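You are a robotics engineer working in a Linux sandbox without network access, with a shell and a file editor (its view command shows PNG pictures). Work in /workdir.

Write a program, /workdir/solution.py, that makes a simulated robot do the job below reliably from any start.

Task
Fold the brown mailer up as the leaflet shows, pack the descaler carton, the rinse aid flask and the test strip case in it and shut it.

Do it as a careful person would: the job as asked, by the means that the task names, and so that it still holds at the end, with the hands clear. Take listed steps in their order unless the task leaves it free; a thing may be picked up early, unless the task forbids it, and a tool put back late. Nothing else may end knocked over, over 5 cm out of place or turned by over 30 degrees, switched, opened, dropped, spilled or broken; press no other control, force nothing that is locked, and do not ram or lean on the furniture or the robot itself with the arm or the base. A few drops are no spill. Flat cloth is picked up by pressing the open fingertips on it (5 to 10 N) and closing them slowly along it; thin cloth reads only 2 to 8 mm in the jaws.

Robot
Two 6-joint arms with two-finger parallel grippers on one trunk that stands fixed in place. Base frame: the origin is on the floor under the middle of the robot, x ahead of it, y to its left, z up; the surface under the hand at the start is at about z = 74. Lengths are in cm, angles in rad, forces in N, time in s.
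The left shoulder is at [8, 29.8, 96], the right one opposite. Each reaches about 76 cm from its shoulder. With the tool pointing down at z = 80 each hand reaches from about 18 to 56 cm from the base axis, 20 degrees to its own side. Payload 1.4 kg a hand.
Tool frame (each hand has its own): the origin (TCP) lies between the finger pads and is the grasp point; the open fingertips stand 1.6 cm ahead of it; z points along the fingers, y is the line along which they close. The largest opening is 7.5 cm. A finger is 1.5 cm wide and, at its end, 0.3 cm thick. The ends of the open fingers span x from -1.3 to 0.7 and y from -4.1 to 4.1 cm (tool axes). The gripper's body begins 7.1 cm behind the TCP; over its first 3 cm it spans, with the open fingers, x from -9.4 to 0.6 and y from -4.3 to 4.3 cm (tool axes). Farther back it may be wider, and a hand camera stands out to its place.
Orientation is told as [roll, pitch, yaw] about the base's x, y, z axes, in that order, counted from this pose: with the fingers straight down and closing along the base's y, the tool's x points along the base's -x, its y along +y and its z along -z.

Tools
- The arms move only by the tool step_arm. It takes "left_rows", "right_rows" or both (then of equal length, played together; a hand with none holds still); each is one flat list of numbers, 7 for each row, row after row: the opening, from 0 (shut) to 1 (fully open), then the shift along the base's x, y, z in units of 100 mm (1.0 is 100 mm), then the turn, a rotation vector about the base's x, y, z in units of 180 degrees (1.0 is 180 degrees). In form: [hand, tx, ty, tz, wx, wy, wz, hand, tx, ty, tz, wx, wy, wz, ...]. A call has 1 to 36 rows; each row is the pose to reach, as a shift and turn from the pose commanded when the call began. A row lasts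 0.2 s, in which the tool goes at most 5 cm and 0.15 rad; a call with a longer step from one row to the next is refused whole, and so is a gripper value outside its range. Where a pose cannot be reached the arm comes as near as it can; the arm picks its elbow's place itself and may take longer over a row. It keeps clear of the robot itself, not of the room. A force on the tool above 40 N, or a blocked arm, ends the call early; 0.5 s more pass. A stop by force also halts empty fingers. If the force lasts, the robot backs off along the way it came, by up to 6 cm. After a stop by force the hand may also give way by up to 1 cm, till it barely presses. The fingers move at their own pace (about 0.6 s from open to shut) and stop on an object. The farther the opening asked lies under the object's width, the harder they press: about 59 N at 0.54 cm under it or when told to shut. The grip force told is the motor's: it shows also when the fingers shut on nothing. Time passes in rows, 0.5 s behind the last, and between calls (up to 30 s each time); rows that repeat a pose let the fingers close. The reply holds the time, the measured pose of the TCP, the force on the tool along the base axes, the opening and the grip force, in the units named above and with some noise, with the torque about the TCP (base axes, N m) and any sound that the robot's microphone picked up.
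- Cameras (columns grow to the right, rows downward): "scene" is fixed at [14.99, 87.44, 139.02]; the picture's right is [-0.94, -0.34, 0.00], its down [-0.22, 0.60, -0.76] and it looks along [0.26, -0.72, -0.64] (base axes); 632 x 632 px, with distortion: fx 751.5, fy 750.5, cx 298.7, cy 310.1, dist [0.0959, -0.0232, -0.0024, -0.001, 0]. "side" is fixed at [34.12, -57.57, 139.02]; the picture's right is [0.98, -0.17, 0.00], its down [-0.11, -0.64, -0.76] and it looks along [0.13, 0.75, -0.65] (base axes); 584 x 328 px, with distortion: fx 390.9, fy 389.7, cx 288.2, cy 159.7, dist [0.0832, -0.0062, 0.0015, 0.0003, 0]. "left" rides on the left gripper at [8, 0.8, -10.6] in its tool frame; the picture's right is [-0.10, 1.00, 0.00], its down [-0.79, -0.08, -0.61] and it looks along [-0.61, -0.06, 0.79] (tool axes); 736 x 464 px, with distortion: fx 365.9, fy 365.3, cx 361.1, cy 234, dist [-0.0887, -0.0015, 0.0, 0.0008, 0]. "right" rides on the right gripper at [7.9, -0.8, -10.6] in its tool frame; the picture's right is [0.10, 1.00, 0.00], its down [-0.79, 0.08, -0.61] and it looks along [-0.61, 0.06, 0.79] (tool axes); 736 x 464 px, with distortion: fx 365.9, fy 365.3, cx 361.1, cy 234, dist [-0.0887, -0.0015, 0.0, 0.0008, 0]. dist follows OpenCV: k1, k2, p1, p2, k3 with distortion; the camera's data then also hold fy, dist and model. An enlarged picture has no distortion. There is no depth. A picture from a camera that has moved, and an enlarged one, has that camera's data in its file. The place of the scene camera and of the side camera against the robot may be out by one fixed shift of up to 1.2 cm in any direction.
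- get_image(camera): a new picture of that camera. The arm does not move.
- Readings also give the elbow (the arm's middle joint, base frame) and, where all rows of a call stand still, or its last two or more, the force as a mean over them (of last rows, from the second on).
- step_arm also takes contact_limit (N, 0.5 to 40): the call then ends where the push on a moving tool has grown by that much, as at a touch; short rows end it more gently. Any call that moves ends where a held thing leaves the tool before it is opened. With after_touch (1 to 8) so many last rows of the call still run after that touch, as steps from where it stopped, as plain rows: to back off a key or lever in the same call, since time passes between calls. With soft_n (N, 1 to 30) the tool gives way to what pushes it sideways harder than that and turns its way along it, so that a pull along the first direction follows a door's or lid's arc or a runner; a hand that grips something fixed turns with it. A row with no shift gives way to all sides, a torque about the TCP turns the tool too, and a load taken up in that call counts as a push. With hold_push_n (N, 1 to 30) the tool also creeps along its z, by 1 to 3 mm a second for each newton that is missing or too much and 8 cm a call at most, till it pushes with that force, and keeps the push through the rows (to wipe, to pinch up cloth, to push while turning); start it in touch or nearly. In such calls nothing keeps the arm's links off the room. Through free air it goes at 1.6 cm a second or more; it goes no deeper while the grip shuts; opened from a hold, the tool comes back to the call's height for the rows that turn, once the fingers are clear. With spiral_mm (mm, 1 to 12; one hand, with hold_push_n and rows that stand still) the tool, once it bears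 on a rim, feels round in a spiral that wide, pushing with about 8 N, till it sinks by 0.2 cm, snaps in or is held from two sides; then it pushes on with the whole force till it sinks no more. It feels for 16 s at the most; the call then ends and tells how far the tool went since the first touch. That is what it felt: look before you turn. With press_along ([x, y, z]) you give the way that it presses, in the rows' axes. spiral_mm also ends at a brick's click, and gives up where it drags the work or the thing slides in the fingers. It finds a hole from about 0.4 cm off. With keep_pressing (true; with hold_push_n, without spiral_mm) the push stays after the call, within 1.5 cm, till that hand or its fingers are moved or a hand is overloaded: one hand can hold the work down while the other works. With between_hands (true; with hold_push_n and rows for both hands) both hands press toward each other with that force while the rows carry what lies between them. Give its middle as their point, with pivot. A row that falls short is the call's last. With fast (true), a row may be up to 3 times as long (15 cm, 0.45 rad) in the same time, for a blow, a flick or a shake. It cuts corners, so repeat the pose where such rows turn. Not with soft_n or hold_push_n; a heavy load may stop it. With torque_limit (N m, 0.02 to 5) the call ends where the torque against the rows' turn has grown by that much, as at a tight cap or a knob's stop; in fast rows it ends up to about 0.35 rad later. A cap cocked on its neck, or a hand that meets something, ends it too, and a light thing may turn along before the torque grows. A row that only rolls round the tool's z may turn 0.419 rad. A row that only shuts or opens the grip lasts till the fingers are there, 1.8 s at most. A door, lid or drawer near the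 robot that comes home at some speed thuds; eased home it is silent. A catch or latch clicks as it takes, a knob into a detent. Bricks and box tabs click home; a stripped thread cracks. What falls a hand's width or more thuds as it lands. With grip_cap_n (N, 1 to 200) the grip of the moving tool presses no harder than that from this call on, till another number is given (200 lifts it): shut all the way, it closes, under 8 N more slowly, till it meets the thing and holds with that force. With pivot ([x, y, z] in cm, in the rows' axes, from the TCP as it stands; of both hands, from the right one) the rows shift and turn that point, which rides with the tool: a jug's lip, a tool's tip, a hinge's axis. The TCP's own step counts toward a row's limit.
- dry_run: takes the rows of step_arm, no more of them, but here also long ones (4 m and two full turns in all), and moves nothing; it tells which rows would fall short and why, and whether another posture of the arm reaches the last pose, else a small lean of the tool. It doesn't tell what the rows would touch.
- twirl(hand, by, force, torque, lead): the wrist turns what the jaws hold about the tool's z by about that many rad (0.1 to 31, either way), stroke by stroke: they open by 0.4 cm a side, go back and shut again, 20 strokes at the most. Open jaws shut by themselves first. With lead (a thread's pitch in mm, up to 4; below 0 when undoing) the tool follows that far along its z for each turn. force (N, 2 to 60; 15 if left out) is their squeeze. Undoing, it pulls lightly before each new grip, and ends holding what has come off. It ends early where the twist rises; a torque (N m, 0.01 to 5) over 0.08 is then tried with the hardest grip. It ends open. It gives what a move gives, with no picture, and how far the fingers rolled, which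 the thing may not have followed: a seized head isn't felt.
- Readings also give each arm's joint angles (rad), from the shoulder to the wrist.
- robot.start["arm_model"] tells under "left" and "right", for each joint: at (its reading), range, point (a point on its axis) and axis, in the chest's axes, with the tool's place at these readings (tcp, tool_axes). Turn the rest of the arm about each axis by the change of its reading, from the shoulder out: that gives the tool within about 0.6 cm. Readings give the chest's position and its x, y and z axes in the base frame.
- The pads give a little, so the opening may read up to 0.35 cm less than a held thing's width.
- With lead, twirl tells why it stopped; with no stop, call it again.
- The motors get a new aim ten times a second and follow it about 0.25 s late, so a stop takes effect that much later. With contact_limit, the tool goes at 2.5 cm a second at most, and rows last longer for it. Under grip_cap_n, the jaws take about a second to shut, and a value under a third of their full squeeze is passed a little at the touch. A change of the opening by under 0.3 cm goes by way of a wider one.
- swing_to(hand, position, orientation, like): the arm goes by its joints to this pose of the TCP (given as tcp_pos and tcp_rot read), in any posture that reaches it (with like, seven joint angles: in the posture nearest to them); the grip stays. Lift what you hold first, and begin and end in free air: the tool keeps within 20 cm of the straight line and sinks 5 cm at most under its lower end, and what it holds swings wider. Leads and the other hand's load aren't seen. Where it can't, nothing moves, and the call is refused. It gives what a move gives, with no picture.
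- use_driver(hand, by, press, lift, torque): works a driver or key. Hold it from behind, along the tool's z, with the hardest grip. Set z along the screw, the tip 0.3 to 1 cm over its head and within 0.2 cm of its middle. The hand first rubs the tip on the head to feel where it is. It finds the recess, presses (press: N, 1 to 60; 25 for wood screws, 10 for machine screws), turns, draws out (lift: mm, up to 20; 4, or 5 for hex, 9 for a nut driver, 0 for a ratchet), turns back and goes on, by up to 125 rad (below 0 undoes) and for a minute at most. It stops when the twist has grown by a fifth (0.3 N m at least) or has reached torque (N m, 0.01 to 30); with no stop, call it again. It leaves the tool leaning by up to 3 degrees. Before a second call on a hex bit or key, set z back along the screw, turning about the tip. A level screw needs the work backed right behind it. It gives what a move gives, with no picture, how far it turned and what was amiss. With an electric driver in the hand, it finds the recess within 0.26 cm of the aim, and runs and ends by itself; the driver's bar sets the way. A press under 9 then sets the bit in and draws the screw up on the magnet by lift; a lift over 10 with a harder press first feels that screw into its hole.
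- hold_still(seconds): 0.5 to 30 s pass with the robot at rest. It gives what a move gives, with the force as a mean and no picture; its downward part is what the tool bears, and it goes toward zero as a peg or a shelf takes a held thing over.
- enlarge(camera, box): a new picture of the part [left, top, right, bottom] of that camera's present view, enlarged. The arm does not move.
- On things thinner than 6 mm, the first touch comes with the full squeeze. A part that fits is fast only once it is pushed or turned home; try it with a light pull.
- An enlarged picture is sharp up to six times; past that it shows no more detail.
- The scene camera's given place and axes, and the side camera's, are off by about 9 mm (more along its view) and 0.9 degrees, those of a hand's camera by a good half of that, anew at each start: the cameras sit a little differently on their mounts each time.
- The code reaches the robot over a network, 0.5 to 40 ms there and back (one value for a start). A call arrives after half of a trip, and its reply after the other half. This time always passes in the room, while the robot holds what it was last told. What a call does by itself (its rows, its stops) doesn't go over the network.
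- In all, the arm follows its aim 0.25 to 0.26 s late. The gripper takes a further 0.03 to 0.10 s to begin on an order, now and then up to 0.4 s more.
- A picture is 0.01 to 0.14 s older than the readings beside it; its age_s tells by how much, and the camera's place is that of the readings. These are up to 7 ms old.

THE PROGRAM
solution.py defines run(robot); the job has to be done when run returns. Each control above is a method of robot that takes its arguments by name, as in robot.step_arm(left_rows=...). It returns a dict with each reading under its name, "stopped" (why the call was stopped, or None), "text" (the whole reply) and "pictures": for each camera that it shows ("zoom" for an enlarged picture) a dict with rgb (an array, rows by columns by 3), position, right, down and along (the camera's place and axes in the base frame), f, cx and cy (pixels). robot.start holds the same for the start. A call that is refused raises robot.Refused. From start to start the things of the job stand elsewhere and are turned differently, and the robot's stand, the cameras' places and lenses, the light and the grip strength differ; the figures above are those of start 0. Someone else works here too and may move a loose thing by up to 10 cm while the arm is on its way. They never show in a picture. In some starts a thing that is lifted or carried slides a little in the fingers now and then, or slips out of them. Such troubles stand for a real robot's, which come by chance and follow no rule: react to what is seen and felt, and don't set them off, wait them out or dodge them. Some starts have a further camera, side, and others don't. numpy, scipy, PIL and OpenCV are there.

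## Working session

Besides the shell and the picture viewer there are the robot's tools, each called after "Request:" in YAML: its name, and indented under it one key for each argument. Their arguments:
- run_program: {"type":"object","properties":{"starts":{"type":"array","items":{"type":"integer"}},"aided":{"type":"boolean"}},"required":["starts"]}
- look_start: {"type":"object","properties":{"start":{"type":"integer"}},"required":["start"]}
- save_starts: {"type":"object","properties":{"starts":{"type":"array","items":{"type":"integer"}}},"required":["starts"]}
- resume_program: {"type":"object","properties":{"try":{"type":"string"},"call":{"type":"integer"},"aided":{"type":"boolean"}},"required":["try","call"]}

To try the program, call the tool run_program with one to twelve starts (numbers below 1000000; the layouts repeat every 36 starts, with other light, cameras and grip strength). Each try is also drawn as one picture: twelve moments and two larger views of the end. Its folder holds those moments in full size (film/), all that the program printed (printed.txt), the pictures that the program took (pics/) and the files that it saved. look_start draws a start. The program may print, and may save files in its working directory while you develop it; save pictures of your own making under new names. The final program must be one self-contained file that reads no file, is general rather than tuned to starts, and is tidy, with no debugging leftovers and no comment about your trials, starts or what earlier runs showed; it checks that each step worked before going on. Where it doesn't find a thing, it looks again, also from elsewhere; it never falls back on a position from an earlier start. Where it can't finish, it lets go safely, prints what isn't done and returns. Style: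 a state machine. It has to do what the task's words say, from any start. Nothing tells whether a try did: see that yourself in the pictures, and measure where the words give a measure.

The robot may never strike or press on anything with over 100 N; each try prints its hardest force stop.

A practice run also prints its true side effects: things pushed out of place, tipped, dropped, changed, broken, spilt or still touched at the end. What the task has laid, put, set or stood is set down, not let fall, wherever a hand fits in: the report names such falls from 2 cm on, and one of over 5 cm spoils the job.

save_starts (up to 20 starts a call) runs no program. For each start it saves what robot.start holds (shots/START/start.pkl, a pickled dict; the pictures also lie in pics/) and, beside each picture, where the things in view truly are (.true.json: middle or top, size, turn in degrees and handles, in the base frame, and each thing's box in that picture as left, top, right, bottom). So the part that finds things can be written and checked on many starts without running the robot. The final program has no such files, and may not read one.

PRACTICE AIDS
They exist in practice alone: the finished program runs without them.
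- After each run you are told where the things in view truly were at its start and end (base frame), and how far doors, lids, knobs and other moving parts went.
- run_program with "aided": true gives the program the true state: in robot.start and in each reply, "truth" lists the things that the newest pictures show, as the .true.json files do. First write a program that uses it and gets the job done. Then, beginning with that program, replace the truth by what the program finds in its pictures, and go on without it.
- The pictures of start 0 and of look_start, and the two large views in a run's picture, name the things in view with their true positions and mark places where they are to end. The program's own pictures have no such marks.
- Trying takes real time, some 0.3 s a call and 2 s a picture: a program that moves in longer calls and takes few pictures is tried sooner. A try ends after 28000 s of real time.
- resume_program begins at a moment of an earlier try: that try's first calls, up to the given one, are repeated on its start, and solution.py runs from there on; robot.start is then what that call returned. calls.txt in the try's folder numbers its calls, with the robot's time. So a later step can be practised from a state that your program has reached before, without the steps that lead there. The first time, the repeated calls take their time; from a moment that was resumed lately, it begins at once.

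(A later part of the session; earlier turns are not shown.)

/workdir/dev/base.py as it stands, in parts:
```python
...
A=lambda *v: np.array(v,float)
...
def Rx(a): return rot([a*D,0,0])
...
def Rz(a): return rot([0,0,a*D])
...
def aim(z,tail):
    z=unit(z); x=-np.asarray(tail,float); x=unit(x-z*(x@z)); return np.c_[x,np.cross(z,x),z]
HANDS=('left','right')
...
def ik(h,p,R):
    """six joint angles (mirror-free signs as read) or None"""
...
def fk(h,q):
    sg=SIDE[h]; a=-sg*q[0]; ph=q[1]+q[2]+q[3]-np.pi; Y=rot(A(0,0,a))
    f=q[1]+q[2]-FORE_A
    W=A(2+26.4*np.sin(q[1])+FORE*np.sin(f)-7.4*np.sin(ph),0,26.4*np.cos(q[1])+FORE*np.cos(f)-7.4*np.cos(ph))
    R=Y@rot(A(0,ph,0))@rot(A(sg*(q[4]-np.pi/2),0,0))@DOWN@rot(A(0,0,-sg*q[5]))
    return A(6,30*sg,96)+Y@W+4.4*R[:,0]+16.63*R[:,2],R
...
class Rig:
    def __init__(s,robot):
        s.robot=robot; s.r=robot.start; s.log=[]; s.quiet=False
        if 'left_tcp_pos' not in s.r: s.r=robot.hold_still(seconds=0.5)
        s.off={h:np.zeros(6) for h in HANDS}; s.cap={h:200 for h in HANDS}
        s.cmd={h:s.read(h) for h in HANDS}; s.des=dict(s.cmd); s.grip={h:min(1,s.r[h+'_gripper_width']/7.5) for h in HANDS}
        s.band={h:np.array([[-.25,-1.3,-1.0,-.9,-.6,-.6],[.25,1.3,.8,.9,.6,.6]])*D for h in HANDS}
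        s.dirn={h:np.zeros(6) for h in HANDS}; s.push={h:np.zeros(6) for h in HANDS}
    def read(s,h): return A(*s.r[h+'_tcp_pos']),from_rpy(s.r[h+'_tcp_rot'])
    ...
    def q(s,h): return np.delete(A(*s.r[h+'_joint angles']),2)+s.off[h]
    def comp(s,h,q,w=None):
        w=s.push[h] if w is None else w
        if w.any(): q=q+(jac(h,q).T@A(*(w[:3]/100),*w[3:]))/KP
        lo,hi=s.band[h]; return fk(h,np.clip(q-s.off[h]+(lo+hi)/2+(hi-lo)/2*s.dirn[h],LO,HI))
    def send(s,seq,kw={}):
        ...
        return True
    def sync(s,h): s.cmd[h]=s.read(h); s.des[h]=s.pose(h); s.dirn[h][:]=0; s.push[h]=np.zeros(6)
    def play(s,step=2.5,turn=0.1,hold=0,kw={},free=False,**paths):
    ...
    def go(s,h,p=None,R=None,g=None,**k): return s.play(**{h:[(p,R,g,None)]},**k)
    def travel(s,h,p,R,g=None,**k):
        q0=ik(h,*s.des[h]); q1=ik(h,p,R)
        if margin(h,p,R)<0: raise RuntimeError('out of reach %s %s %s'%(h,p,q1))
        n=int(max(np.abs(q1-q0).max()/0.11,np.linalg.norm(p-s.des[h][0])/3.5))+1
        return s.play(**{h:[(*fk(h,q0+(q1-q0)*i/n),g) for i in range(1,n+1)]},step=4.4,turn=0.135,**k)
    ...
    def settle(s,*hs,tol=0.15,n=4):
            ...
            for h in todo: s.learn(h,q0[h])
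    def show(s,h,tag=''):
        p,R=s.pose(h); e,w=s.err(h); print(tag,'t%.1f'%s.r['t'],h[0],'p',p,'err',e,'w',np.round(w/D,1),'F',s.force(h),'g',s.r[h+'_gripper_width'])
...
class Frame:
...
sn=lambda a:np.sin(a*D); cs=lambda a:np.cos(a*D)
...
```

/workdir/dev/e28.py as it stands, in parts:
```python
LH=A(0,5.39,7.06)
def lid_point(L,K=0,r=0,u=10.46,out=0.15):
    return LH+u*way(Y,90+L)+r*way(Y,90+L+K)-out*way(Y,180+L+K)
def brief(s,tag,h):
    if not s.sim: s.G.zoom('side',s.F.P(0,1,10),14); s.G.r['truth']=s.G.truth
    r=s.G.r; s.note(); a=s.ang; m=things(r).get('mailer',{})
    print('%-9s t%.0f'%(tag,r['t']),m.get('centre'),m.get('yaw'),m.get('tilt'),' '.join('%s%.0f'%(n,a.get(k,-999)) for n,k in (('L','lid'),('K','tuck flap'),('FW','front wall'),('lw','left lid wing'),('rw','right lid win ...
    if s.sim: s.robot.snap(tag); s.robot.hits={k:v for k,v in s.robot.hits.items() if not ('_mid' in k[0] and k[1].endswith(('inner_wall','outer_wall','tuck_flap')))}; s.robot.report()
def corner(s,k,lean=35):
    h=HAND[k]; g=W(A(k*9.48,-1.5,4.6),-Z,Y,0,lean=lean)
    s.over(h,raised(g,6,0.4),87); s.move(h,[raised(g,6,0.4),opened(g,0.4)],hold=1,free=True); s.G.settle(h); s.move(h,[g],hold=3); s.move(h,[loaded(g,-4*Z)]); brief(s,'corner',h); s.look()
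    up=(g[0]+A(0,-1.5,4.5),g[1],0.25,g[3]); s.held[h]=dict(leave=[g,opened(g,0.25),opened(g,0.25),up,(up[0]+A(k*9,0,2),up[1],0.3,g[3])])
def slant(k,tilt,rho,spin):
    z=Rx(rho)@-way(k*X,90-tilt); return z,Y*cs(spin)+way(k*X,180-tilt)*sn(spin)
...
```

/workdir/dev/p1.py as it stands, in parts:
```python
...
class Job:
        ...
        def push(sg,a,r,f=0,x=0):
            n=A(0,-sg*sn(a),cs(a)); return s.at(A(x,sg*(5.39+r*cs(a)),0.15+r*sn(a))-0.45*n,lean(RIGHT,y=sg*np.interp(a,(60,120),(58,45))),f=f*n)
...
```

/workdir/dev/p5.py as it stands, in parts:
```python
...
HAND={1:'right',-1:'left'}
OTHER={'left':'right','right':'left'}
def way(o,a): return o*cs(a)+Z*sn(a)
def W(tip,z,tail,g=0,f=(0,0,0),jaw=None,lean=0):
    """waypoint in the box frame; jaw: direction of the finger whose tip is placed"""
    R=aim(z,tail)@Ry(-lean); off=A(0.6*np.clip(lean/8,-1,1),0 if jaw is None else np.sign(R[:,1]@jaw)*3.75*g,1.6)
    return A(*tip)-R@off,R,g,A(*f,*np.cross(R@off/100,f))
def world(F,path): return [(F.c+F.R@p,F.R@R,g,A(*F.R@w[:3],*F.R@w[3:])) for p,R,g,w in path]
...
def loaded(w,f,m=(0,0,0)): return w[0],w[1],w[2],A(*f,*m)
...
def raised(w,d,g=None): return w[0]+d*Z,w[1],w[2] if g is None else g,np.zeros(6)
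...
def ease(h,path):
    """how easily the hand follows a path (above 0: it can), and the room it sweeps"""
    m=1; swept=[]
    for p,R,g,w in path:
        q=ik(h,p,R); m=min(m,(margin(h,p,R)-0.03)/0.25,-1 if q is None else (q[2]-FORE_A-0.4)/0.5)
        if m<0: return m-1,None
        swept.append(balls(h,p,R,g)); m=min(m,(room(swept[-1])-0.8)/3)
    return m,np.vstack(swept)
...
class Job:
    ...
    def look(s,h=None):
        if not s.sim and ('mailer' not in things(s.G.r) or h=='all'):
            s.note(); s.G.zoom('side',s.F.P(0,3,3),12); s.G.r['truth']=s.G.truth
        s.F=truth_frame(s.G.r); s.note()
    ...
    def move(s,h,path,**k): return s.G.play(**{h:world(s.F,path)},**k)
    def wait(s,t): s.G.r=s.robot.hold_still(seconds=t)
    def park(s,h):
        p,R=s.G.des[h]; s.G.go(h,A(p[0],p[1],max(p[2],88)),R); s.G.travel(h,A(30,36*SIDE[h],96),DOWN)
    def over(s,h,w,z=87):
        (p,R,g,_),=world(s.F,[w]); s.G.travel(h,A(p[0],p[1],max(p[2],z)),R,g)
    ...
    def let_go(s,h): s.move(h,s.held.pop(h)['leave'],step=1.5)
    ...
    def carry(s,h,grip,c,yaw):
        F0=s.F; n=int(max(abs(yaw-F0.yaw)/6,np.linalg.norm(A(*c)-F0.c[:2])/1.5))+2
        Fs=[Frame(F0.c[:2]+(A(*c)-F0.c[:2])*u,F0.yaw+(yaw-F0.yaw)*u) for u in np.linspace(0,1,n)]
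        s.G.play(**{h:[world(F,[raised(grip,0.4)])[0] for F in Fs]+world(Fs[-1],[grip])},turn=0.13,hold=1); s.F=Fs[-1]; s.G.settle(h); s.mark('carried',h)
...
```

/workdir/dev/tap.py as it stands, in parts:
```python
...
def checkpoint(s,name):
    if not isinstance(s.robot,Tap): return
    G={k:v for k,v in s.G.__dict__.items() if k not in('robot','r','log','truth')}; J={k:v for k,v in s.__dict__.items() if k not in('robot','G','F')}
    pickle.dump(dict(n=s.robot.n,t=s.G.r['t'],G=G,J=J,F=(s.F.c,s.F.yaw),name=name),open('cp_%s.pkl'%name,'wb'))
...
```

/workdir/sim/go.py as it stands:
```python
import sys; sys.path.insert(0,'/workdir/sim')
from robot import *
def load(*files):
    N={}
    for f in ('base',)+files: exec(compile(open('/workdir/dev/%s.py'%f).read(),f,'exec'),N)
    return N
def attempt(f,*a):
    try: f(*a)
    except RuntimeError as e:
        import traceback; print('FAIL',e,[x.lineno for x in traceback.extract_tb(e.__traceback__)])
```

Request:
resume_program:
  try: "051_start20"
  call: 447
  aided: true

```text
start 20: the program ran to its end; ended at 763 s after 32 calls; force stops 0; side effects: kit box lid is still touched; picture: runs/052_start20/film.png
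truly, at the start (base frame, cm): brown mailer middle [41.6, -2.1, 74.1], turned -83.0 degrees; descaler carton middle [42.7, -38.3, 74.9], turned -108.0 degrees; brown mailer inside top [42.0, -2.0, 74.3], turned -83.0 degrees; rinse aid flask middle [62.6, 20.5, 75.0], turned 138.0 degrees; test strip case middle [63.7, -33.5, 74.8], turned 97.0 degrees; brown mailer right front ear middle [34.5, -15.0, 74.1], turned to -0.0 degrees (shut 90.0, open 0.0); brown mailer front wall middle [32.9, -3.2, 74.1], turned to -0.0 degrees (shut 90.0, open 0.0); brown mailer right outer wall middle [43.3, -15.3, 74.1], turned to -0.0 degrees (shut 90.0, open 0.0); brown mailer right wall top middle [43.7, -19.0, 74.1], turned to 0.0 degrees (shut 90.0, open 0.0); brown mailer right inner wall middle [44.2, -22.7, 74.1], turned to 0.0 degrees (shut 90.0, open 0.0); brown mailer right back ear middle [51.7, -12.8, 74.1], turned to 0.0 degrees (shut 90.0, open 0.0); brown mailer left inner wall middle [39.1, 18.6, 74.1], turned to 0.0 degrees (shut 90.0, open 0.0); cream pot middle [63.3, 61.0, 77.1], turned 90.0 degrees; brown mailer left front ear middle [31.5, 8.6, 74.1], turned to -0.0 degrees (shut 90.0, open 0.0); brown mailer back wall middle [50.4, -1.0, 74.1], turned to -0.0 degrees (shut 90.0, open 0.0); brown mailer left wall top middle [39.5, 14.9, 74.1], turned to 0.0 degrees (shut 90.0, open 0.0)
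truly, at the end (base frame, cm): brown mailer middle [33.5, 3.0, 74.1], turned -69.0 degrees; descaler carton middle [42.7, -38.3, 74.9], turned -108.0 degrees; rinse aid flask middle [62.6, 20.5, 75.0], turned 138.0 degrees; test strip case middle [63.7, -33.5, 74.8], turned 97.0 degrees; brown mailer lid middle [33.6, 3.0, 81.1], turned to 88.0 degrees (shut 90.0, open 0.0); brown mailer left lid wing middle [30.7, 10.6, 78.6], turned to 101.6 degrees (shut 90.0, open 0.0); brown mailer left wall top middle [30.2, 11.9, 81.1], turned to 83.6 degrees (shut 90.0, open 0.0); brown mailer right wall top middle [36.9, -5.9, 81.1], turned to 89.8 degrees (shut 90.0, open 0.0); brown mailer back wall middle [38.5, 4.9, 77.6], turned to 91.1 degrees (shut 90.0, open 0.0); brown mailer right lid wing middle [36.6, -5.1, 78.6], turned to 91.9 degrees (shut 90.0, open 0.0); brown mailer left inner wall middle [30.3, 11.5, 77.7], turned to 95.8 degrees (shut 90.0, open 0.0); brown mailer tuck flap middle [25.8, 0.0, 81.0], turned to 3.8 degrees (shut 90.0, open 0.0); brown mailer front wall middle [28.3, 1.0, 77.6], turned to 85.6 degrees (shut 90.0, open 0.0); brown mailer left outer wall middle [30.1, 12.2, 77.6], turned to 89.6 degrees (shut 90.0, open 0.0); brown mailer right inner wall middle [36.8, -5.6, 77.7], turned to 89.6 degrees (shut 90.0, open 0.0); brown mailer right front ear middle [33.9, -7.1, 77.6], turned to 89.6 degrees (shut 90.0, open 0.0)
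truly, parts that move: brown mailer right front ear turns from 90 (shut) to 0 (open) degrees: -0 at the start, -0 to 89.6 on the way, 89.6 at the end; brown mailer front wall turns from 90 (shut) to 0 (open) degrees: -0 at the start, -0 to 85.6 on the way, 85.6 at the end; brown mailer right outer wall turns from 90 (shut) to 0 (open) degrees: -0 at the start, -0 to 89.6 on the way, 89.6 at the end; brown mailer right wall top turns from 90 (shut) to 0 (open) degrees: 0 at the start, 0 to 89.8 on the way, 89.8 at the end; brown mailer right inner wall turns from 90 (shut) to 0 (open) degrees: 0 at the start, 0 to 89.6 on the way, 89.6 at the end; brown mailer right back ear turns from 90 (shut) to 0 (open) degrees: 0 at the start, 0 to 0 on the way, 0 at the end; brown mailer left inner wall turns from 90 (shut) to 0 (open) degrees: 0 at the start, 0 to 95.8 on the way, 95.8 at the end; brown mailer left front ear turns from 90 (shut) to 0 (open) degrees: -0 at the start, -0 to 89.7 on the way, 89.7 at the end
resumed ready 753.5 753.5
L87 K12   t755 [40.2, -1.2, 74.1] -83.0 0 L87 K14 FW84 lw102 rw92 e [-0.9 -0.7  0.2] F [ 2. -0.  7.]
     left [0.3 0.3 0.3] [-1.  1. 11.]
L83 K32   t756 [40.2, -1.2, 74.1] -83.0 0 L86 K24 FW85 lw102 rw92 e [-1.  -0.6 -0. ] F [ 4. -3.  8.]
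     left [0.2 0.3 0.4] [-0. -1.  4.]
L77 K52   t756 [40.3, -1.2, 74.2] -83.0 0 L86 K30 FW85 lw102 rw92 e [-1.  -0.3  0.2] F [ 4. -6.  8.]
     left [0.2 0.5 0.7] [2. 0. 4.]
L70 K74   t757 [41.4, -0.2, 74.2] -76.0 0 L88 K5 FW86 lw102 rw92 e [-0.4 -2.4 -1.2] F [-2.  3. -0.]
     left [0.9 0.7 1.1] [-0. -1.  2.]
L62 K90   t758 [40.9, -0.1, 74.1] -74.0 0 L88 K5 FW86 lw102 rw92 e [-0.3 -2.8 -0.9] F [ 0. -3.  0.]
     left [0.5 2.2 1.6] [3. 3. 4.]
L54 K100  t759 [40.0, 0.3, 74.1] -74.0 0 L88 K4 FW86 lw102 rw92 e [-0.1 -3.8 -3.2] F [-1.  2.  1.]
     left [0.9 2.9 2. ] [3. 4. 3.]
L48 K108  t760 [38.9, 0.8, 74.1] -73.0 0 L88 K4 FW86 lw102 rw92 e [-0.6 -3.5 -2.9] F [-0.  3. -1.]
     left [0.9 3.4 2.2] [2. 4. 1.]
L46 K114  t761 [37.2, 1.5, 74.1] -72.0 0 L88 K4 FW86 lw102 rw92 e [-0.8 -4.3 -3.6] F [-1.  3. -1.]
     left [1.3 3.9 2.3] [2. 3. 1.]
L54 K113  t762 [35.4, 2.2, 74.1] -71.0 0 L88 K4 FW86 lw102 rw92 e [-0.5 -4.4 -3.8] F [0. 1. 1.]
     left [1.4 3.7 2. ] [4. 4. 2.]
L62 K107  t763 [33.5, 3.0, 74.1] -69.0 0 L88 K4 FW86 lw102 rw92 e [-0.6 -2.3 -2.1] F [ 0. -0.  1.]
     left [1.6 3.6 1.8] [ 2.  3. 10.]
```

```bash
cd /workdir; cat dev/v1.py | head -80; cat sim/t9.py; cat sim/robot.py | head -150
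```

```text
HALF=0.15
def mirrored(p,sx=1,sy=1):
    q=[(sx*x,sy*y) for x,y in p]; return q if sx*sy>0 else q[::-1]
def both(p): return p+mirrored(p,-1)
EAR=[(9.49,5.68),(14.2,5.68),(14.62,6.08),(14.62,10.5),(12.1,11.95),(9.49,12.18)]
WING=[(8.72,12.57),(9.9,12.7),(11.0,13.1),(12.9,14.6),(14.7,16.85),(14.72,19.9),(8.72,22.05)]
PANELS={'base':(None,(0,0),(0,0),both([(9.82,-5.39),(9.82,5.39)])),
 'front wall':('base',(0,-5.39),(-1,0),both([(9.49,-12.3),(9.49,-5.39)])),
 'back wall':('base',(0,5.39),(1,0),both([(9.49,5.39),(9.49,12.3)])),
 'lid':('back wall',(0,12.3),(1,0),both([(8.72,12.3),(8.72,22.76)])),
 'tuck flap':('lid',(0,22.76),(1,0),both([(8.35,22.76),(8.35,26.6),(7.6,28.3),(5.9,29.0)]))}
for nm,k in (('right',1),('left',-1)):
    PANELS[nm+' front ear']=('front wall',(k*9.49,0),(0,-k),mirrored(EAR,k,-1))
    PANELS[nm+' back ear']=('back wall',(k*9.49,0),(0,-k),mirrored(EAR,k))
    PANELS[nm+' lid wing']=('lid',(k*8.72,0),(0,-k),mirrored(WING,k))
    PANELS[nm+' outer wall']=('base',(k*9.82,0),(0,-k),mirrored([(9.82,-5.5),(16.73,-5.5),(16.73,5.5),(9.82,5.5)],k))
    PANELS[nm+' wall top']=(nm+' outer wall',(k*16.73,0),(0,-k),mirrored([(16.73,-5.13),(17.41,-5.13),(17.41,5.13),(16.73,5.13)],k))
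    PANELS[nm+' inner wall']=(nm+' wall top',(k*17.41,0),(0,-k),mirrored([(17.41,-5.13),(24.3,-4.82),(24.3,4.82),(17.41,5.13)],k))
NAMES=list(PANELS)
def edge_points(gap=0.45):
    out=[]
    def add(i,poly,skip):
        for a,b in zip(poly,poly[1:]+poly[:1]):
            a,b=A(*a),A(*b); L=np.linalg.norm(b-a); t=(b-a)/L; n=max(1,int(L/gap))
            for u in (np.arange(n)+0.5)/n:
                p=a+(b-a)*u
                if not skip(p,A(t[1],-t[0])): out.append((i,*p,t[1],-t[0]))
    polys=[np.array(v[3],np.float32) for v in PANELS.values()]
    for i,(n,v) in enumerate(PANELS.items()):
        kin=[j for j,m in enumerate(NAMES) if m==v[0] or PANELS[m][0]==n]
        add(i,v[3],lambda p,o:any(cv2.pointPolygonTest(polys[j],tuple(p+0.05*o),False)>0 for j in kin) or (n=='front wall' and abs(p[0])<1.2) or ('inner' in n and abs(o[0])>0.9 and 1.5<abs(p[1])<4.1))
    for sx in (1,-1):
        for sy in (1,-1): add(0,mirrored([(9.1,1.7),(9.1,3.95),(9.55,3.95),(9.55,1.7)],sx,sy),lambda p,o:False)
    out=np.array(out); return out[:,0].astype(int),out[:,1:3],out[:,3:5]
E_PANEL,E_AT,E_OUT=edge_points()
def panel_frames(angle):
    R=np.empty((len(NAMES),3,3)); t=np.empty((len(NAMES),3)); R[0]=np.eye(3); t[0]=(0,0,HALF)
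    for i,n in enumerate(NAMES[1:],1):
        par,pv,ax,_=PANELS[n]; j=NAMES.index(par); pv=A(*pv,0); Q=cv2.Rodrigues(A(*ax,0)*angle[i]*D)[0]
        R[i]=R[j]@Q; t[i]=t[j]+R[j]@(pv-Q@pv)
    return R,t
def features(rgb):
    c=np.log(cv2.GaussianBlur(rgb.astype(np.float32),(0,0),0.7)+12)
    return np.dstack([c.mean(2),c[...,0]-c[...,2],c[...,0]-c[...,1]])
def remap(F,uv):
    uv=np.nan_to_num(uv,nan=-99).astype(np.float32); return cv2.remap(F,uv[...,0],uv[...,1],cv2.INTER_LINEAR)
def moved(k,x,about):
    Q=rot(x[3:6]*D); return dict(k,position=about+Q@(k['position']-about)+x[:3],right=Q@k['right'],down=Q@k['down'],along=Q@k['along'])
def in_frame(k,F):
    return dict(k,position=F.R.T@(k['position']-F.c),**{a:F.R.T@k[a] for a in ('right','down','along')})
def rim(k,angle):
    R,t=panel_frames(angle); Re=R[E_PANEL]; P=np.einsum('nij,nj->ni',Re[:,:,:2],E_AT)+t[E_PANEL]
    P=P+Re[:,:,2]*HALF*np.sign(np.einsum('ni,ni->n',k['position']-P,Re[:,:,2]))[:,None]
    O=np.einsum('nij,nj->ni',Re[:,:,:2],E_OUT); T=np.cross(O,Re[:,:,2])
    uv=project(k,P); d=project(k,P+0.05*T)-uv; n=np.c_[d[:,1],-d[:,0]]/np.linalg.norm(d,axis=1)[:,None]
    n*=np.sign(((project(k,P+0.05*O)-uv)*n).sum(1))[:,None]
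    return P,uv,n
def search(Fe,uv,n,w):
    s=np.arange(-w-3,w+4); pr=remap(Fe,uv[:,None]+n[:,None]*s[None,:,None])
    inside=pr[:,:-6]; g=pr[:,4:-2]-pr[:,2:-4]
    card=(inside[...,1]>0.2)&(inside[...,1]<0.75)&(inside[...,2]<0.33)&(pr[:,6:,0]>0)
    e=np.hypot(np.minimum(g[...,0],0),2.0*np.minimum(g[...,1],0)+0*g[...,2])+2*np.maximum(g[...,2],0)
    return s[3:-3],e*card
def fit_camera(k,angle,log=False):
    Fe=features(k['rgb']); about=k['position']+15*k['along']; x=np.zeros(6)
    P,uv,n=rim(k,angle); ok=np.isfinite(n[:,0]); s,e=search(Fe,uv[ok],n[ok],60); e=cv2.GaussianBlur(cv2.dilate(np.minimum(e,0.3),np.ones((1,5))),(0,0),2.0,sigmaY=0.01)
    c=uv[ok]-(k['cx'],k['cy']); J=np.array([((project(moved(k,d,about),P[ok])-uv[ok])*n[ok]).sum(1) for d in np.r_[[np.r_[k['right'],0,0,0]],[np.r_[k['down'],0,0,0]],[np.r_[0,0,0,0,0,1.]],[np.r_[k['along'],0,0,0]]]*0.1]).T*10
    J=np.nan_to_num(J); g=np.stack(np.meshgrid(np.arange(-2,2.1,.2),np.arange(-2,2.1,.2),np.arange(-6,6.1,1),[-.6,0,.6]),-1).reshape(-1,4)
    idx=np.clip(np.rint(g@J.T).astype(int)+60,0,120); b=g[e[np.arange(len(e)),idx].sum(1).argmax()]
    x[:3]=b[0]*k['right']+b[1]*k['down']+b[3]*k['along']; x[5]=b[2]
    for w in (14,10,7,5,4,3,3):
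        kk=moved(k,x,about); P,uv,n=rim(kk,angle); ok=np.isfinite(n[:,0]); P,uv,n=P[ok],uv[ok],n[ok]
        s,e=search(Fe,uv,n,w); i=np.clip((np.minimum(e,0.35)*np.exp(-(s/w)**2)+0.05*e).argmax(1),1,2*w-1); r=np.arange(len(e)); a,b,c=e[r,i-1],e[r,i],e[r,i+1]
        d=s[i]+np.clip(0.5*(a-c)/np.minimum(a-2*b+c,-1e-6),-1,1); ok=b>0.12; P,uv,n,d=P[ok],uv[ok],n[ok],d[ok]
        J=np.array([((project(moved(k,x+0.02*u,about),P)-uv)*n).sum(1)/0.02 for u in np.eye(6)]).T; J=np.nan_to_num(J); dx=np.zeros(6); L=np.diag(1/A(1,1,1,3,3,3)**2)
        for it in range(5):
            W=1/(1+((d-J@dx)/(w/(2+it/2)))**2)**2; dx=np.linalg.solve(J.T@(J*W[:,None])+L,J.T@(W*d)-L@x)
        x=x+dx
    res=d-J@dx; return moved(k,x,about),x,(abs(res)<1.5).sum(),len(res),np.median(abs(res))
from go import *
import time
N=load('p5','f1',sys.argv[1]); N['checkpoint']=lambda *a:0
def built(c=(39.6,0),yaw=-90,**k):
    import model; model.ITEMS['descaler carton']=((8.5,5,1.8),0.15,'.9 .4 .1 1'); S=Sim(c,yaw,{'descaler carton':(c[0],c[1],yaw)},**k); a={'front wall':(86,84),'back wall':(90,86),'lid':-83,'right lid wing':95,'left lid wing':102}
    for h in HANDS: a.update({h+' front ear':90,h+' back ear':90,h+' outer wall':(90,53),h+' wall top':(90,58),h+' inner wall':(90,65)})
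    S.d.body('descaler_carton'); S.d.qpos[S.m.jnt_qposadr[S.m.body('descaler_carton').jntadr[0]]+2]+=0.0032
    S.set_angles(a); S.d.eq_active[[S.m.equality(h+'_latch').id for h in HANDS]]=1; return S
S=built(); t=time.time(); s=N['Job'](S); s.note(); attempt(N['work'],s); print(time.time()-t); S.film('view/s.png',views=((-80,12),),cols=6,n=30,W=260,H=220,span=42,at=(0,2,11))
import sys,os; sys.path.insert(0,os.path.dirname(__file__))
import numpy as np, mujoco, cv2, pickle, copy
from model import *
import importlib.util
K={}; exec(open('/workdir/dev/base.py').read(),K)
ik,fk,jac,rot,rvec,to_rpy,LO,HI=[K[n] for n in 'ik fk jac rot rvec to_rpy LO HI'.split()]
HANDS=('left','right'); KP=np.array([80,80,80,10,10,10.])
class Refused(Exception): pass
class Sim:
    Refused=Refused
    def __init__(s,c=(40,0),yaw=-90,items={},edge=22,seed=None,err=0,stiff=1,**kw):
        s.m=mujoco.MjModel.from_xml_string(xml(c,yaw,items,edge,**kw)); s.d=mujoco.MjData(s.m); m=s.m; s.items=list(items)
        s.names=[n for n in PAN if n!='base']; s.jid=np.array([m.joint(n.replace(' ','_')).id for n in s.names]); s.ja=m.jnt_qposadr[s.jid]
        m.jnt_stiffness[s.jid]*=stiff
        s.rest=np.zeros(len(s.jid)); s.ref=s.rest.copy(); s.exc=s.rest+10.6*D; s.Mp=m.jnt_stiffness[s.jid]*0.8
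        s.qa={h:np.array([m.joint(h+str(i)).qposadr[0] for i in range(6)]) for h in HANDS}; s.ca={h:m.actuator(h+'0').id for h in HANDS}
        rng=np.random.default_rng(seed); s.off={h:err*rng.normal(size=6)*np.array([.25,.25,.25,.4,.4,2])*D for h in HANDS}
        s.cmd={}; s.g={h:1. for h in HANDS}; s.gnow={h:1. for h in HANDS}; s.qt={}
        for h,p in (('left',(29,27,100)),('right',(29,-27,100))):
            s.cmd[h]=(np.array(p,float),K['DOWN']); q=ik(h,*s.cmd[h]); s.d.qpos[s.qa[h]]=q+s.off[h]; s.qt[h]=q; s.d.ctrl[s.ca[h]:s.ca[h]+7]=[*(q+s.off[h]),0.0375]
            for k in (1,-1): s.d.joint('%s_f%d'%(h,k)).qpos=0.0375
        s.frames=[]; s.hits={}; s.sounds=[]; s.calls=0; s.maxf=0; s.every=0; s.tnext=0
        mujoco.mj_forward(m,s.d); s.start=s.reply(None); s.start['pictures']={}
    def set_angles(s,a):
        for n,v in a.items():
            v,r=v if isinstance(v,tuple) else (v,v); i=s.names.index(n); s.d.qpos[s.ja[i]]=v*D; s.rest[i]=s.ref[i]=r*D; s.exc[i]=max(abs(r)/0.595,10.6)*D
        s.m.qpos_spring[s.ja]=s.rest; mujoco.mj_forward(s.m,s.d); s.start=s.reply(None); s.start['pictures']={}
    def crease(s,dt):
        q=s.d.qpos[s.ja]; r=s.rest; up=q>r
        neg=np.minimum(s.ref,0); s.exc=np.maximum(s.exc,np.where(up,q-neg,-q)); s.m.jnt_stiffness[s.jid]=s.Mp/(0.47*s.exc+5*D)
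        a=neg+0.53*(q-neg-np.where(neg<0,2.5,10)*D); b=np.minimum(neg+0.595*(q-neg),q-7*D)
        rn=np.where(up,np.maximum(r,np.minimum(a,q)),r); rn=np.where(up&(rn<b),rn+(b-rn)*dt/5.5,rn)
        s.ref=np.where((rn>r)&(s.ref>=0),rn,s.ref)
        top=np.maximum(s.ref,0); lo=top-0.53*np.maximum(top-q-np.where(s.ref>10*D,2.5,9)*D,0)
        s.rest=np.where(~up,np.minimum(rn,lo),rn); s.ref=np.where((s.rest<-12*D)&(s.rest<s.ref),s.rest,s.ref); s.m.qpos_spring[s.ja]=s.rest
        for k in HANDS:
            e=s.m.equality(k+'_latch').id
            if not s.d.eq_active[e] and np.linalg.norm(s.d.site(k+'_a').xpos-s.d.site(k+'_b').xpos)<0.002: s.d.eq_active[e]=1; s.sounds.append('click')
    def q(s,h): return s.d.qpos[s.qa[h]]-s.off[h]
    def wrench(s,h):
        tau=s.d.actuator_force[s.ca[h]:s.ca[h]+6]-s.m.dof_damping[s.qa[h]]*s.d.qvel[s.qa[h]]; J=jac(h,s.q(h)); J[:3]/=100
        return -np.linalg.lstsq(J.T,tau,rcond=1e-3)[0]
    def advance(s,T,q1=None):
        n=int(round(T/0.01)); q0=dict(s.qt)
        for i in range(n):
            for h in HANDS:
                if q1 and h in q1: s.qt[h]=q0[h]+(q1[h]-q0[h])*(i+1)/n
                c=s.d.ctrl[s.ca[h]:s.ca[h]+6]; c+=(s.qt[h]+s.off[h]-c)*0.08
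                s.gnow[h]+=np.clip(s.g[h]-s.gnow[h],-1/60,1/60); s.d.ctrl[s.ca[h]+6]=max(0.0004,0.0375*s.gnow[h])
            mujoco.mj_step(s.m,s.d,5); s.crease(0.01)
        s.note()
        if s.every and s.d.time>=s.tnext: s.tnext=s.d.time+s.every; s.snap()
    def note(s):
        f=np.zeros(6)
        for i,c in enumerate(s.d.contact):
            a,b=s.m.geom(c.geom1).name,s.m.geom(c.geom2).name
            ra,rb=[x.split('_')[-1].rstrip('-1') in ('mid','tail','plate','cam','stalk','cyl','j4','j5','fore','upper','tip') for x in (a,b)]
            if not(ra or rb): continue
            if rb and not ra: a,b=b,a
            mujoco.mj_contactForce(s.m,s.d,i,f)
            if f[0]>0.1 and (ra and rb or 'tip' not in a):
                e=s.hits.setdefault((a,b),[s.d.time,s.d.time,0]); e[1]=s.d.time; e[2]=max(e[2],f[0])
    def report(s):
        if s.hits: print('   hits:','; '.join('%s/%s t%.0f-%.0f %.1fN'%(*k,*v) for k,v in s.hits.items()))
        s.hits={}
    def truth(s):
        b=s.d.body('base'); R=b.xmat.reshape(3,3)
        out=[dict(name='brown mailer',centre=[round(float(x),1) for x in b.xpos*100],yaw=round(float(np.arctan2(R[1,0],R[0,0])/D)),tilt=round(float(np.arccos(min(1,R[2,2]))/D)))]
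        out+=[dict(name='brown mailer '+n,now=round(float(s.d.qpos[a]/D),1)) for n,a in zip(s.names,s.ja)]
        for n in s.items:
            b=s.d.body(n.replace(' ','_')); R=b.xmat.reshape(3,3); out.append(dict(name=n,centre=[round(float(x),1) for x in b.xpos*100],yaw=round(float(np.arctan2(R[1,0],R[0,0])/D)),tilt=round(float(np.arccos(min(1,R[2,2]))/D))))
        return out
    def reply(s,stopped,text=''):
        r=dict(t=round(s.d.time,1),stopped=stopped,text=text+''.join('\nsound: '+x for x in s.sounds),truth=s.truth(),pictures={}); s.sounds=[]; r['text']='t:'+r['text']
        for h in HANDS:
            q=s.q(h); p,R=fk(h,q); w=s.wrench(h)
            r.update({h+'_tcp_pos':list(p.round(2)),h+'_tcp_rot':list(to_rpy(R).round(3)),h+'_force':list(w[:3].round(1)),h+'_torque':list(w[3:].round(2)),h+'_joint angles':list(np.insert(q,2,0).round(3)),
              h+'_gripper_width':round(float(200*s.d.joint(h+'_f1').qpos[0]),2),h+'_gripper_force':round(max(0,float(-s.d.actuator_force[s.ca[h]+6]/2)),1)})
        return r
    def step_arm(s,left_rows=None,right_rows=None,grip_cap_n=None,**kw):
        rows={h:np.reshape(r,(-1,7)) for h,r in (('left',left_rows),('right',right_rows)) if r is not None}; c0=dict(s.cmd); s.calls+=1; stopped=None; text=''
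        for h,r in rows.items():
            if len(r)>36: raise Refused('rows')
            d=np.diff(np.vstack([np.zeros(7),r]),axis=0)
            if np.linalg.norm(d[:,1:4],axis=1).max()>0.5: raise Refused('step too long')
            Rs=[np.eye(3)]+[rot(x[4:]*np.pi) for x in r]
            if max(np.linalg.norm(rvec(b@a.T)) for a,b in zip(Rs,Rs[1:]))>0.151: raise Refused('turn too long')
            if grip_cap_n: s.m.actuator_forcerange[s.ca[h]+6]=(-2*min(59,grip_cap_n),118)
        for i in range(len(next(iter(rows.values())))):
            q1={}
            for h,r in rows.items():
                s.cmd[h]=(c0[h][0]+10*r[i,1:4],rot(r[i,4:]*np.pi)@c0[h][1]); s.g[h]=r[i,0]; q=ik(h,*s.cmd[h])
                if q is None or (q<LO-1e-3).any() or (q>HI+1e-3).any(): text='\nrow out of reach'
                else: q1[h]=q
            s.advance(0.2,q1)
            f=max(np.linalg.norm(s.wrench(h)[:3]) for h in rows); s.maxf=max(s.maxf,f)
            if f>40: stopped='force'; text='\nforce stop'
            if text:
                for h in rows: s.qt[h]=s.q(h); s.cmd[h]=fk(h,s.qt[h])
                break
        s.advance(0.5)
        return s.reply(stopped,text)
    def hold_still(s,seconds):
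        for i in range(int(np.ceil(seconds/0.5))): s.advance(0.5)
        return s.reply(None)
    def get_image(s,camera): return dict(truth=s.truth(),pictures={camera:None})
    def snap(s,tag=''): s.frames.append((s.d.geom_xpos.copy(),s.d.geom_xmat.copy(),'%s t%.1f'%(tag,s.d.time),s.d.body('base').xpos.copy(),s.d.body('base').xmat.copy()))
    def save(s): return pickle.dumps({k:v for k,v in s.__dict__.items() if k not in('frames','faces')})
    def load(s,b): s.__dict__.update(pickle.loads(b)); s.frames=[]
    def hulls(s):
        m=s.m; s.faces=[]
        for i in range(m.ngeom):
            t=m.geom_type[i]; z=m.geom_size[i]
            if t==7: a=m.mesh_vertadr[m.geom_dataid[i]]; v=m.mesh_vert[a:a+m.mesh_vertnum[m.geom_dataid[i]]].astype(float)
            elif t==6: v=np.array([[a,b,c] for a in(-1,1) for b in(-1,1) for c in(-1,1)])*z
            else: v=np.array([[z[0]*np.cos(a),z[0]*np.sin(a),c*z[1]] for a in np.arange(10)*np.pi/5 for c in(-1,1)])
            H=ConvexHull(v); F=[]
            for e in np.unique(H.equations.round(4),axis=0):
                p=v[abs(v@e[:3]+e[3])<1.5e-4]
                if len(p)<3: continue
                c=p.mean(0); u=p[0]-c; w=np.cross(e[:3],u); F.append((p[np.argsort(np.arctan2((p-c)@w,(p-c)@u))],e[:3]))
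            s.faces.append(F)
    def draw(s,fr,az,el,span=44,W=400,H=300,at=(0,0,8),yaw=None):
        """orthographic; az=0 looks from the box's front"""
        if not hasattr(s,'faces'): s.hulls()
        X,M,tag,bp,bm=fr; y=np.arctan2(bm[3],bm[0]) if yaw is None else yaw*D; B=rot([0,0,y]); c=np.array([bp[0],bp[1],.74])+B@np.array(at)/100
        R=rot([0,0,y+az*D])@rot([-el*D,0,0]); E=np.c_[R[:,0],-R[:,2],R[:,1]]; k=W/span*100
        im=np.full((H,W,3),235,np.uint8); Z=np.full((H,W),9.,np.float32); U,Vv=np.meshgrid(np.arange(W,dtype=np.float32),np.arange(H,dtype=np.float32))
        for i,F in enumerate(s.faces):
            G=M[i].reshape(3,3)
            if s.m.geom(i).name.endswith(('upper','fore','table')): continue
            for p,n in F:
                n=E.T@G@n
                if n[2]>-0.02: continue
                q=(p@G.T+X[i]-c)@E; uv=q[:,:2]*k+(W/2,H/2); a=np.maximum(np.floor(uv.min(0)).astype(int),0); b=np.minimum(np.ceil(uv.max(0)).astype(int)+1,(W,H))
                if (b<=a).any(): continue
                mk=np.zeros((b[1]-a[1],b[0]-a[0]),np.uint8); P=((uv-a)*16).round().astype(np.int32); cv2.fillConvexPoly(mk,P,1,8,4); cv2.polylines(mk,[P],True,2,1,8,4)
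                sl=np.s_[a[1]:b[1],a[0]:b[0]]; z=np.clip(q[0,2]-(n[0]*(U[sl]-uv[0,0])+n[1]*(Vv[sl]-uv[0,1]))/k/n[2],q[:,2].min(),q[:,2].max())
                ok=(mk>0)&(z<Z[sl]+2e-4); Z[sl][ok]=z[ok]; col=s.m.geom_rgba[i,2::-1]*255*(0.75+0.45*(n@[-.35,-.6,-.7]))
                im[sl][ok]=np.clip(col,0,255); im[sl][ok&(mk==2)]=np.clip(col*0.55,0,255)
        cv2.putText(im,tag,(3,13),0,0.45,(0,0,200),1); return im
    def film(s,out,views=((25,30),),cols=4,n=None,**kw):
        fr=s.frames
        if n and len(fr)>n: fr=[fr[int(round(i))] for i in np.linspace(0,len(fr)-1,n)]
        ims=[s.draw(f,*v,**kw) for f in fr for v in views]; ims+=[ims[0]*0]*(-len(ims)%cols)
        cv2.imwrite(out,np.vstack([np.hstack(ims[i:i+cols]) for i in range(0,len(ims),cols)]))
```

```bash
cd /workdir; python - <<'E'
s=open('dev/base.py').read()
s=s.replace("lo,hi=s.band[h]; return fk(h,np.clip(q-s.off[h]+","lo,hi=s.band[h]; return fk(h,np.clip(q+s.bias[h]-s.off[h]+")
s=s.replace("s.dirn={h:np.zeros(6) for h in HANDS};","s.bias={h:np.zeros(6) for h in HANDS}; s.dirn={h:np.zeros(6) for h in HANDS};")
s=s.replace("s.dirn[h][:]=0; s.push[h]=np.zeros(6)","s.dirn[h][:]=0; s.push[h]=np.zeros(6); s.bias[h]=np.zeros(6)")
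s=s.replace("    def show(s,h","""    def trim(s,h,gain=0.8,lim=A(2,2,2,5,5,3)*D): s.bias[h]=np.clip(s.bias[h]+gain*(ik(h,*s.des[h])-s.q(h)),-lim,lim)
    def show(s,h""")
open('dev/base.py','w').write(s)
E
cat > dev/e32.py <<'E'
def edge_grip(k,L,K,width,r=4.2,back=0,Mt=0,ML=0):
    a=L+K; u=np.clip((-20-a)/66,0,1); P=lid_point(L,K,r,out=0)+k*(7.9+back)*X
    R=Rx(a)@Rz(-k*22*u)@aim(*slant(k,75+32*u,0,90)); f=(Mt-ML)/0.1046*way(Y,L); m=np.cross((lid_point(L,0,0,out=0)-P)/100,f)*A(1,0,0)+Mt*X
    return P,R,width/7.5,A(*f,*m)
def vee(L,K,lean,width,r=4.2,Mt=0,ML=0,off=0,x=2.5,pinch=0):
    P=lid_point(L,K,r,out=0.3+off)+x*X; N=Mt/(r/100); T=(ML*100-N*(r+10.46*cs(K)))/(10.46*sn(K)); f=-N*way(Y,L+K)+T*way(Y,90+L+K)
    return W(P,-way(Y,90+lean),-X,width/7.5,f*(1-pinch)-5*pinch*Z,-Y)
def reach_lid(L,K,lean,r=4.2):
    P=lid_point(L,K,r); n=way(Y,L); return (0.15-(P-LH)@n)/(way(Y,lean)@n)
def twist(s,k,L0):
    h=HAND[k]; first=edge_grip(k,L0,0,4.5,back=4.5)
    s.over(h,raised(first,3),84); s.move(h,[first,edge_grip(k,L0,0,4.5),edge_grip(k,L0,0,2)],hold=1,free=True); brief(s,'astride',h)
    s.move(h,[edge_grip(k,L0+3,0,0)],hold=2); brief(s,'gripped',h)
    for L,K,Mt,ML in ((-78,25,.1,.04),(-70,55,.2,.08),(-55,80,.27,.15),(-38,88,.28,.22)):
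        s.move(h,[edge_grip(k,L,K,0,Mt=Mt,ML=ML)],step=1); brief(s,'tw %d %d'%(L,K),h); s.G.trim(h,0.5)
    s.wait(5); checkpoint(s,'twisted')
    for L,K,Mt,ML in ((-20,70,.1,.28),(0,52,0,.28),(-35,52,0,0)):
        s.move(h,[edge_grip(k,L,K,0,Mt=Mt,ML=ML)],step=1); brief(s,'tw %d %d'%(L,K),h)
    s.G.bias[h][:]=0; s.move(h,[edge_grip(k,-35,52,2.5),edge_grip(k,-35,52,2.5),edge_grip(k,-35,52,2.5,back=5)]); p,R=s.G.des[h]; s.G.go(h,p+5*Z); brief(s,'free',h); checkpoint(s,'creased')
def tuck_in(s,k):
    h=HAND[k]; o=OTHER[h]; s.look('all'); L,K=s.ang['lid'],s.ang['tuck flap']
    first=vee(L,K,18,3,off=3); s.over(h,raised(first,4),97); s.move(h,[raised(first,4),first],free=True,hold=1); s.G.settle(h); brief(s,'behind',h)
    for L,K,lean,wd,Mt,ML in ((-25,68,14,4,.08,.08),(-10,80,8,5,.15,.18),(5,88,3,6,.2,.26),(20,90,-3,7,.2,.28),(35,92,-8,7,.22,.28)):
        s.move(h,[vee(L,K,lean,wd,Mt=Mt,ML=ML)],step=1); brief(s,'v %d %d'%(L,K),h); s.G.trim(h,0.6)
        if L==5: s.let_go(o); brief(s,'alone',h); checkpoint(s,'alone')
    for L,K,lean in ((36,94,-6),(37,102,-2),(38,112,3),(46,113,10),(54,113,17),(62,110,22),(68,107,25)):
        wd=reach_lid(L,K,lean); s.move(h,[vee(L,K,lean,wd-0.2,Mt=.27,ML=.28,pinch=min(1,(K-85)/20))],step=1,hold=1); brief(s,'p %d %d %.1f'%(L,K,wd),h); s.G.trim(h,0.5)
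    checkpoint(s,'entered')
def work(s):
    if s.sim: s.park('left'); s.park('right'); corner(s,-1)
    else: s.look('all')
    twist(s,1,s.ang.get('lid',-86)); tuck_in(s,1)
E
sed -i "s/N=load('p5','f1',sys.argv\[1\])/N=load('p5','f1',*sys.argv[1:])/" sim/t9.py; sim/run sim/t9.py e28 e32
```

```text
corner    t9 [39.7, -0.2, 74.1] -90 0 L-86 K-0 FW85 lw102 rw95 e [-0.2 -0.1 -0. ] F [ 0.  0. 11.]
astride   t14 [39.7, -0.3, 74.1] -90 0 L-86 K-0 FW85 lw102 rw95 e [ 0.1 -0.2 -0.3] F [ 2. -1.  4.]
gripped   t16 [39.7, -0.4, 74.5] -90 2 L-85 K-3 FW85 lw102 rw95 e [ 0.2 -0.2  0.1] F [-2. 18. -4.]
tw -78 25 t17 [39.6, -0.5, 74.2] -90 0 L-78 K19 FW85 lw102 rw95 e [-0.5 -0.2 -0.3] F [-2. -8.  2.]
tw -70 55 t19 [39.8, 0.1, 74.1] -89 0 L-67 K52 FW85 lw102 rw95 e [ 0.3 -0.  -1.3] F [-15. -32.   0.]
tw -55 80 t21 [39.8, 0.1, 74.1] -89 0 L-58 K84 FW85 lw102 rw95 e [ 0.  -0.1 -0.1] F [ 2. 12.  0.]
tw -38 88 t23 [39.8, 0.1, 74.1] -89 0 L-41 K91 FW85 lw102 rw95 e [0. 0. 0.] F [ 1. 10. -3.]
tw -20 70 t29 [39.9, 0.1, 74.1] -89 0 L-23 K73 FW85 lw102 rw95 e [ 0.  -0.1 -0.2] F [ 0. 11. -4.]
tw 0 52   t30 [39.8, 0.1, 74.1] -90 0 L-4 K56 FW85 lw104 rw95 e [-0.  -0.1 -0.2] F [ 2. 12. -3.]
tw -35 52 t33 [39.7, 0.1, 74.1] -90 0 L-40 K57 FW85 lw102 rw95 e [-0.1 -0.2 -0.1] F [ -1. -13.   2.]
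free      t35 [39.8, -0.1, 74.1] -89 0 L-44 K50 FW85 lw102 rw95 e [ 0.  -0.1 -0.2] F [-5. -2. -5.]
FAIL out of reach right [56.17 -2.31 99.17] None [8, 32, 22, 101, 127]
7.2340898513793945
```

```bash
cd /workdir; cat > sim/t12.py <<'E'
from go import *
N=load('p5','f1','e28','e32'); globals().update(N)
for c in ((39.6,0),(36,0),(36,-5),(39,-6)):
    F=Frame(c,-90); print(c)
    for L,K,off,up in ((-44,50,3,0),(-44,50,3,4),(-25,68,0,0),(-10,80,0,0),(5,88,0,0),(20,90,0,0),(35,92,0,0),(54,113,0,0),(68,107,0,0)):
        ok=[l for l in range(-30,61,5) if ease('right',world(F,[raised(vee(L,K,l,4,off=off),up)]))[0]>0]
        print('  ',L,K,off,up,ok[:1],ok[-1:])
E
sim/run sim/t12.py
```

```text
(39.6, 0)
   -44 50 3 0 [35] [60]
   -44 50 3 4 [40] [60]
   -25 68 0 0 [20] [60]
   -10 80 0 0 [10] [60]
   5 88 0 0 [5] [60]
   20 90 0 0 [-5] [60]
   35 92 0 0 [-10] [60]
   54 113 0 0 [-15] [60]
   68 107 0 0 [-20] [60]
(36, 0)
   -44 50 3 0 [30] [60]
   -44 50 3 4 [35] [60]
   -25 68 0 0 [15] [60]
   -10 80 0 0 [5] [60]
   5 88 0 0 [0] [60]
   20 90 0 0 [-10] [60]
   35 92 0 0 [-15] [60]
   54 113 0 0 [-20] [60]
   68 107 0 0 [-25] [55]
(36, -5)
   -44 50 3 0 [20] [60]
   -44 50 3 4 [25] [60]
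   -25 68 0 0 [5] [60]
   -10 80 0 0 [0] [60]
   5 88 0 0 [-5] [60]
   20 90 0 0 [-15] [60]
   35 92 0 0 [-20] [60]
   54 113 0 0 [-25] [60]
   68 107 0 0 [-30] [55]
(39, -6)
   -44 50 3 0 [25] [60]
   -44 50 3 4 [30] [60]
   -25 68 0 0 [10] [60]
   -10 80 0 0 [5] [60]
   5 88 0 0 [-5] [60]
   20 90 0 0 [-10] [60]
   35 92 0 0 [-15] [60]
   54 113 0 0 [-20] [60]
   68 107 0 0 [-25] [60]
```

```bash
cd /workdir; python - <<'E'
s=open('dev/e32.py').read()
s=s.replace("s.look('all'); L,K=s.ang['lid'],s.ang['tuck flap']","p,R=s.G.des[h]; s.G.travel(h,A(42,-26,98),aim(A(sn(22),0,-cs(22)),Y)); g=s.held[o]['leave'][0]; s.carry(o,g,(36,-5),-90); s.move(o,[loaded(g,-4*Z)]); s.look('all'); L,K=s.ang['lid'],s.ang['tuck flap']")
s=s.replace("first=vee(L,K,18,3,off=3); s.over(h,raised(first,4),97)","first=vee(L,K,26,3,off=3); s.over(h,raised(first,4),90)")
s=s.replace("((-25,68,14,4,.08,.08),(-10,80,8,5,","((-25,68,16,4,.08,.08),(-10,80,8,5,")
open('dev/e32.py','w').write(s)
E
sim/run sim/t9.py e28 e32
```

```text
corner    t9 [39.7, -0.2, 74.1] -90 0 L-86 K-0 FW85 lw102 rw95 e [-0.2 -0.1 -0. ] F [ 0.  0. 11.]
astride   t14 [39.7, -0.3, 74.1] -90 0 L-86 K-0 FW85 lw102 rw95 e [ 0.1 -0.2 -0.3] F [ 2. -1.  4.]
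gripped   t16 [39.7, -0.4, 74.5] -90 2 L-85 K-3 FW85 lw102 rw95 e [ 0.2 -0.2  0.1] F [-2. 18. -4.]
tw -78 25 t17 [39.6, -0.5, 74.2] -90 0 L-78 K19 FW85 lw102 rw95 e [-0.5 -0.2 -0.3] F [-2. -8.  2.]
tw -70 55 t19 [39.8, 0.1, 74.1] -89 0 L-67 K52 FW85 lw102 rw95 e [ 0.3 -0.  -1.3] F [-15. -32.   0.]
tw -55 80 t21 [39.8, 0.1, 74.1] -89 0 L-58 K84 FW85 lw102 rw95 e [ 0.  -0.1 -0.1] F [ 2. 12.  0.]
tw -38 88 t23 [39.8, 0.1, 74.1] -89 0 L-41 K91 FW85 lw102 rw95 e [0. 0. 0.] F [ 1. 10. -3.]
tw -20 70 t29 [39.9, 0.1, 74.1] -89 0 L-23 K73 FW85 lw102 rw95 e [ 0.  -0.1 -0.2] F [ 0. 11. -4.]
tw 0 52   t30 [39.8, 0.1, 74.1] -90 0 L-4 K56 FW85 lw104 rw95 e [-0.  -0.1 -0.2] F [ 2. 12. -3.]
tw -35 52 t33 [39.7, 0.1, 74.1] -90 0 L-40 K57 FW85 lw102 rw95 e [-0.1 -0.2 -0.1] F [ -1. -13.   2.]
free      t35 [39.8, -0.1, 74.1] -89 0 L-44 K50 FW85 lw102 rw95 e [ 0.  -0.1 -0.2] F [-5. -2. -5.]
carried   t40 [36.1, -4.9, 74.2] y-89 t0 BW=90 FW=85 LBE=90 LFE=90 LIW=98 LLW=102 LOW=90 LWT=82 L=-44 RBE=90 RFE=90 RIW=93 RLW=95 ROW=89 RWT=86 TF=50 | e [ 0.1  -0.01  0.05] w [-0. -0. -1.] F [-6. -4.  4.] g 0.91 45.0
   hits: left_mid1/left_outer_wall t35-40 27.7N; left_mid-1/left_inner_wall t35-40 16.3N
behind    t44 [36.0, -5.2, 74.1] -89 0 L-44 K50 FW85 lw102 rw95 e [-0.  -0.  -0.1] F [-11.  17.   7.]
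v -25 68  t47 [35.9, -5.2, 74.1] -90 0 L-22 K59 FW85 lw102 rw95 e [0.  0.  0.2] F [-10.  15.   6.]
v -10 80  t48 [35.8, -5.2, 74.1] -90 0 L-6 K69 FW85 lw102 rw95 e [ 0.   0.1 -0. ] F [ 12. -13.  -3.]
v 5 88    t49 [35.7, -5.2, 74.1] -90 0 L1 K72 FW85 lw106 rw95 e [ 0.1 -1.3 -1.2] F [-11.  17.  14.]
   hits: left_plate/tuck_flap t49-49 2.0N; left_tail-1/left_lid_wing t49-49 0.4N
alone     t52 [35.5, -2.6, 74.1] -96 0 L2 K72 FW85 lw102 rw95 e [ 0.7 -0.3 -1.1] F [-1.  2.  7.]
   hits: left_plate/tuck_flap t49-51 8.7N; left_tail-1/left_lid_wing t49-51 1.2N
v 20 90   t53 [35.5, -2.7, 74.1] -96 0 L27 K82 FW85 lw102 rw95 e [1.1 1.4 0.6] F [-2. -1.  9.]
v 35 92   t55 [36.6, -3.6, 74.1] -93 0 L43 K78 FW85 lw102 rw95 e [0.2 0.4 0.4] F [-3. -2.  9.]
p 36 94 5.9 t56 [37.5, -3.9, 74.1] -91 0 L51 K71 FW85 lw102 rw95 e [-0.4 -0.   1.2] F [-10.  10.   5.]
p 37 102 5.5 t56 [37.6, -3.9, 74.1] -90 0 L50 K66 FW85 lw102 rw95 e [-0.4  0.  -0.1] F [-9. 10.  5.]
p 38 112 5.0 t57 [37.6, -3.9, 74.1] -90 0 L53 K66 FW85 lw102 rw95 e [-0.5  0.7  0. ] F [-9.  9.  4.]
p 46 113 5.0 t58 [37.6, -3.9, 74.1] -90 0 L60 K67 FW85 lw102 rw95 e [-0.5  0.7  0.1] F [-9.  8.  3.]
p 54 113 5.1 t60 [37.7, -3.9, 74.1] -90 0 L68 K67 FW85 lw102 rw95 e [-0.5  0.6  0.2] F [-9.  6.  2.]
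p 62 110 5.4 t61 [37.9, -3.9, 74.1] -90 0 L72 K67 FW85 lw102 rw95 e [-0.5  0.3  0.2] F [-8.  6.  1.]
p 68 107 5.8 t62 [38.0, -3.9, 74.1] -90 0 L76 K67 FW85 lw102 rw95 e [-0.4  0.2  0.1] F [-5.  3.  4.]
12.27105712890625
```

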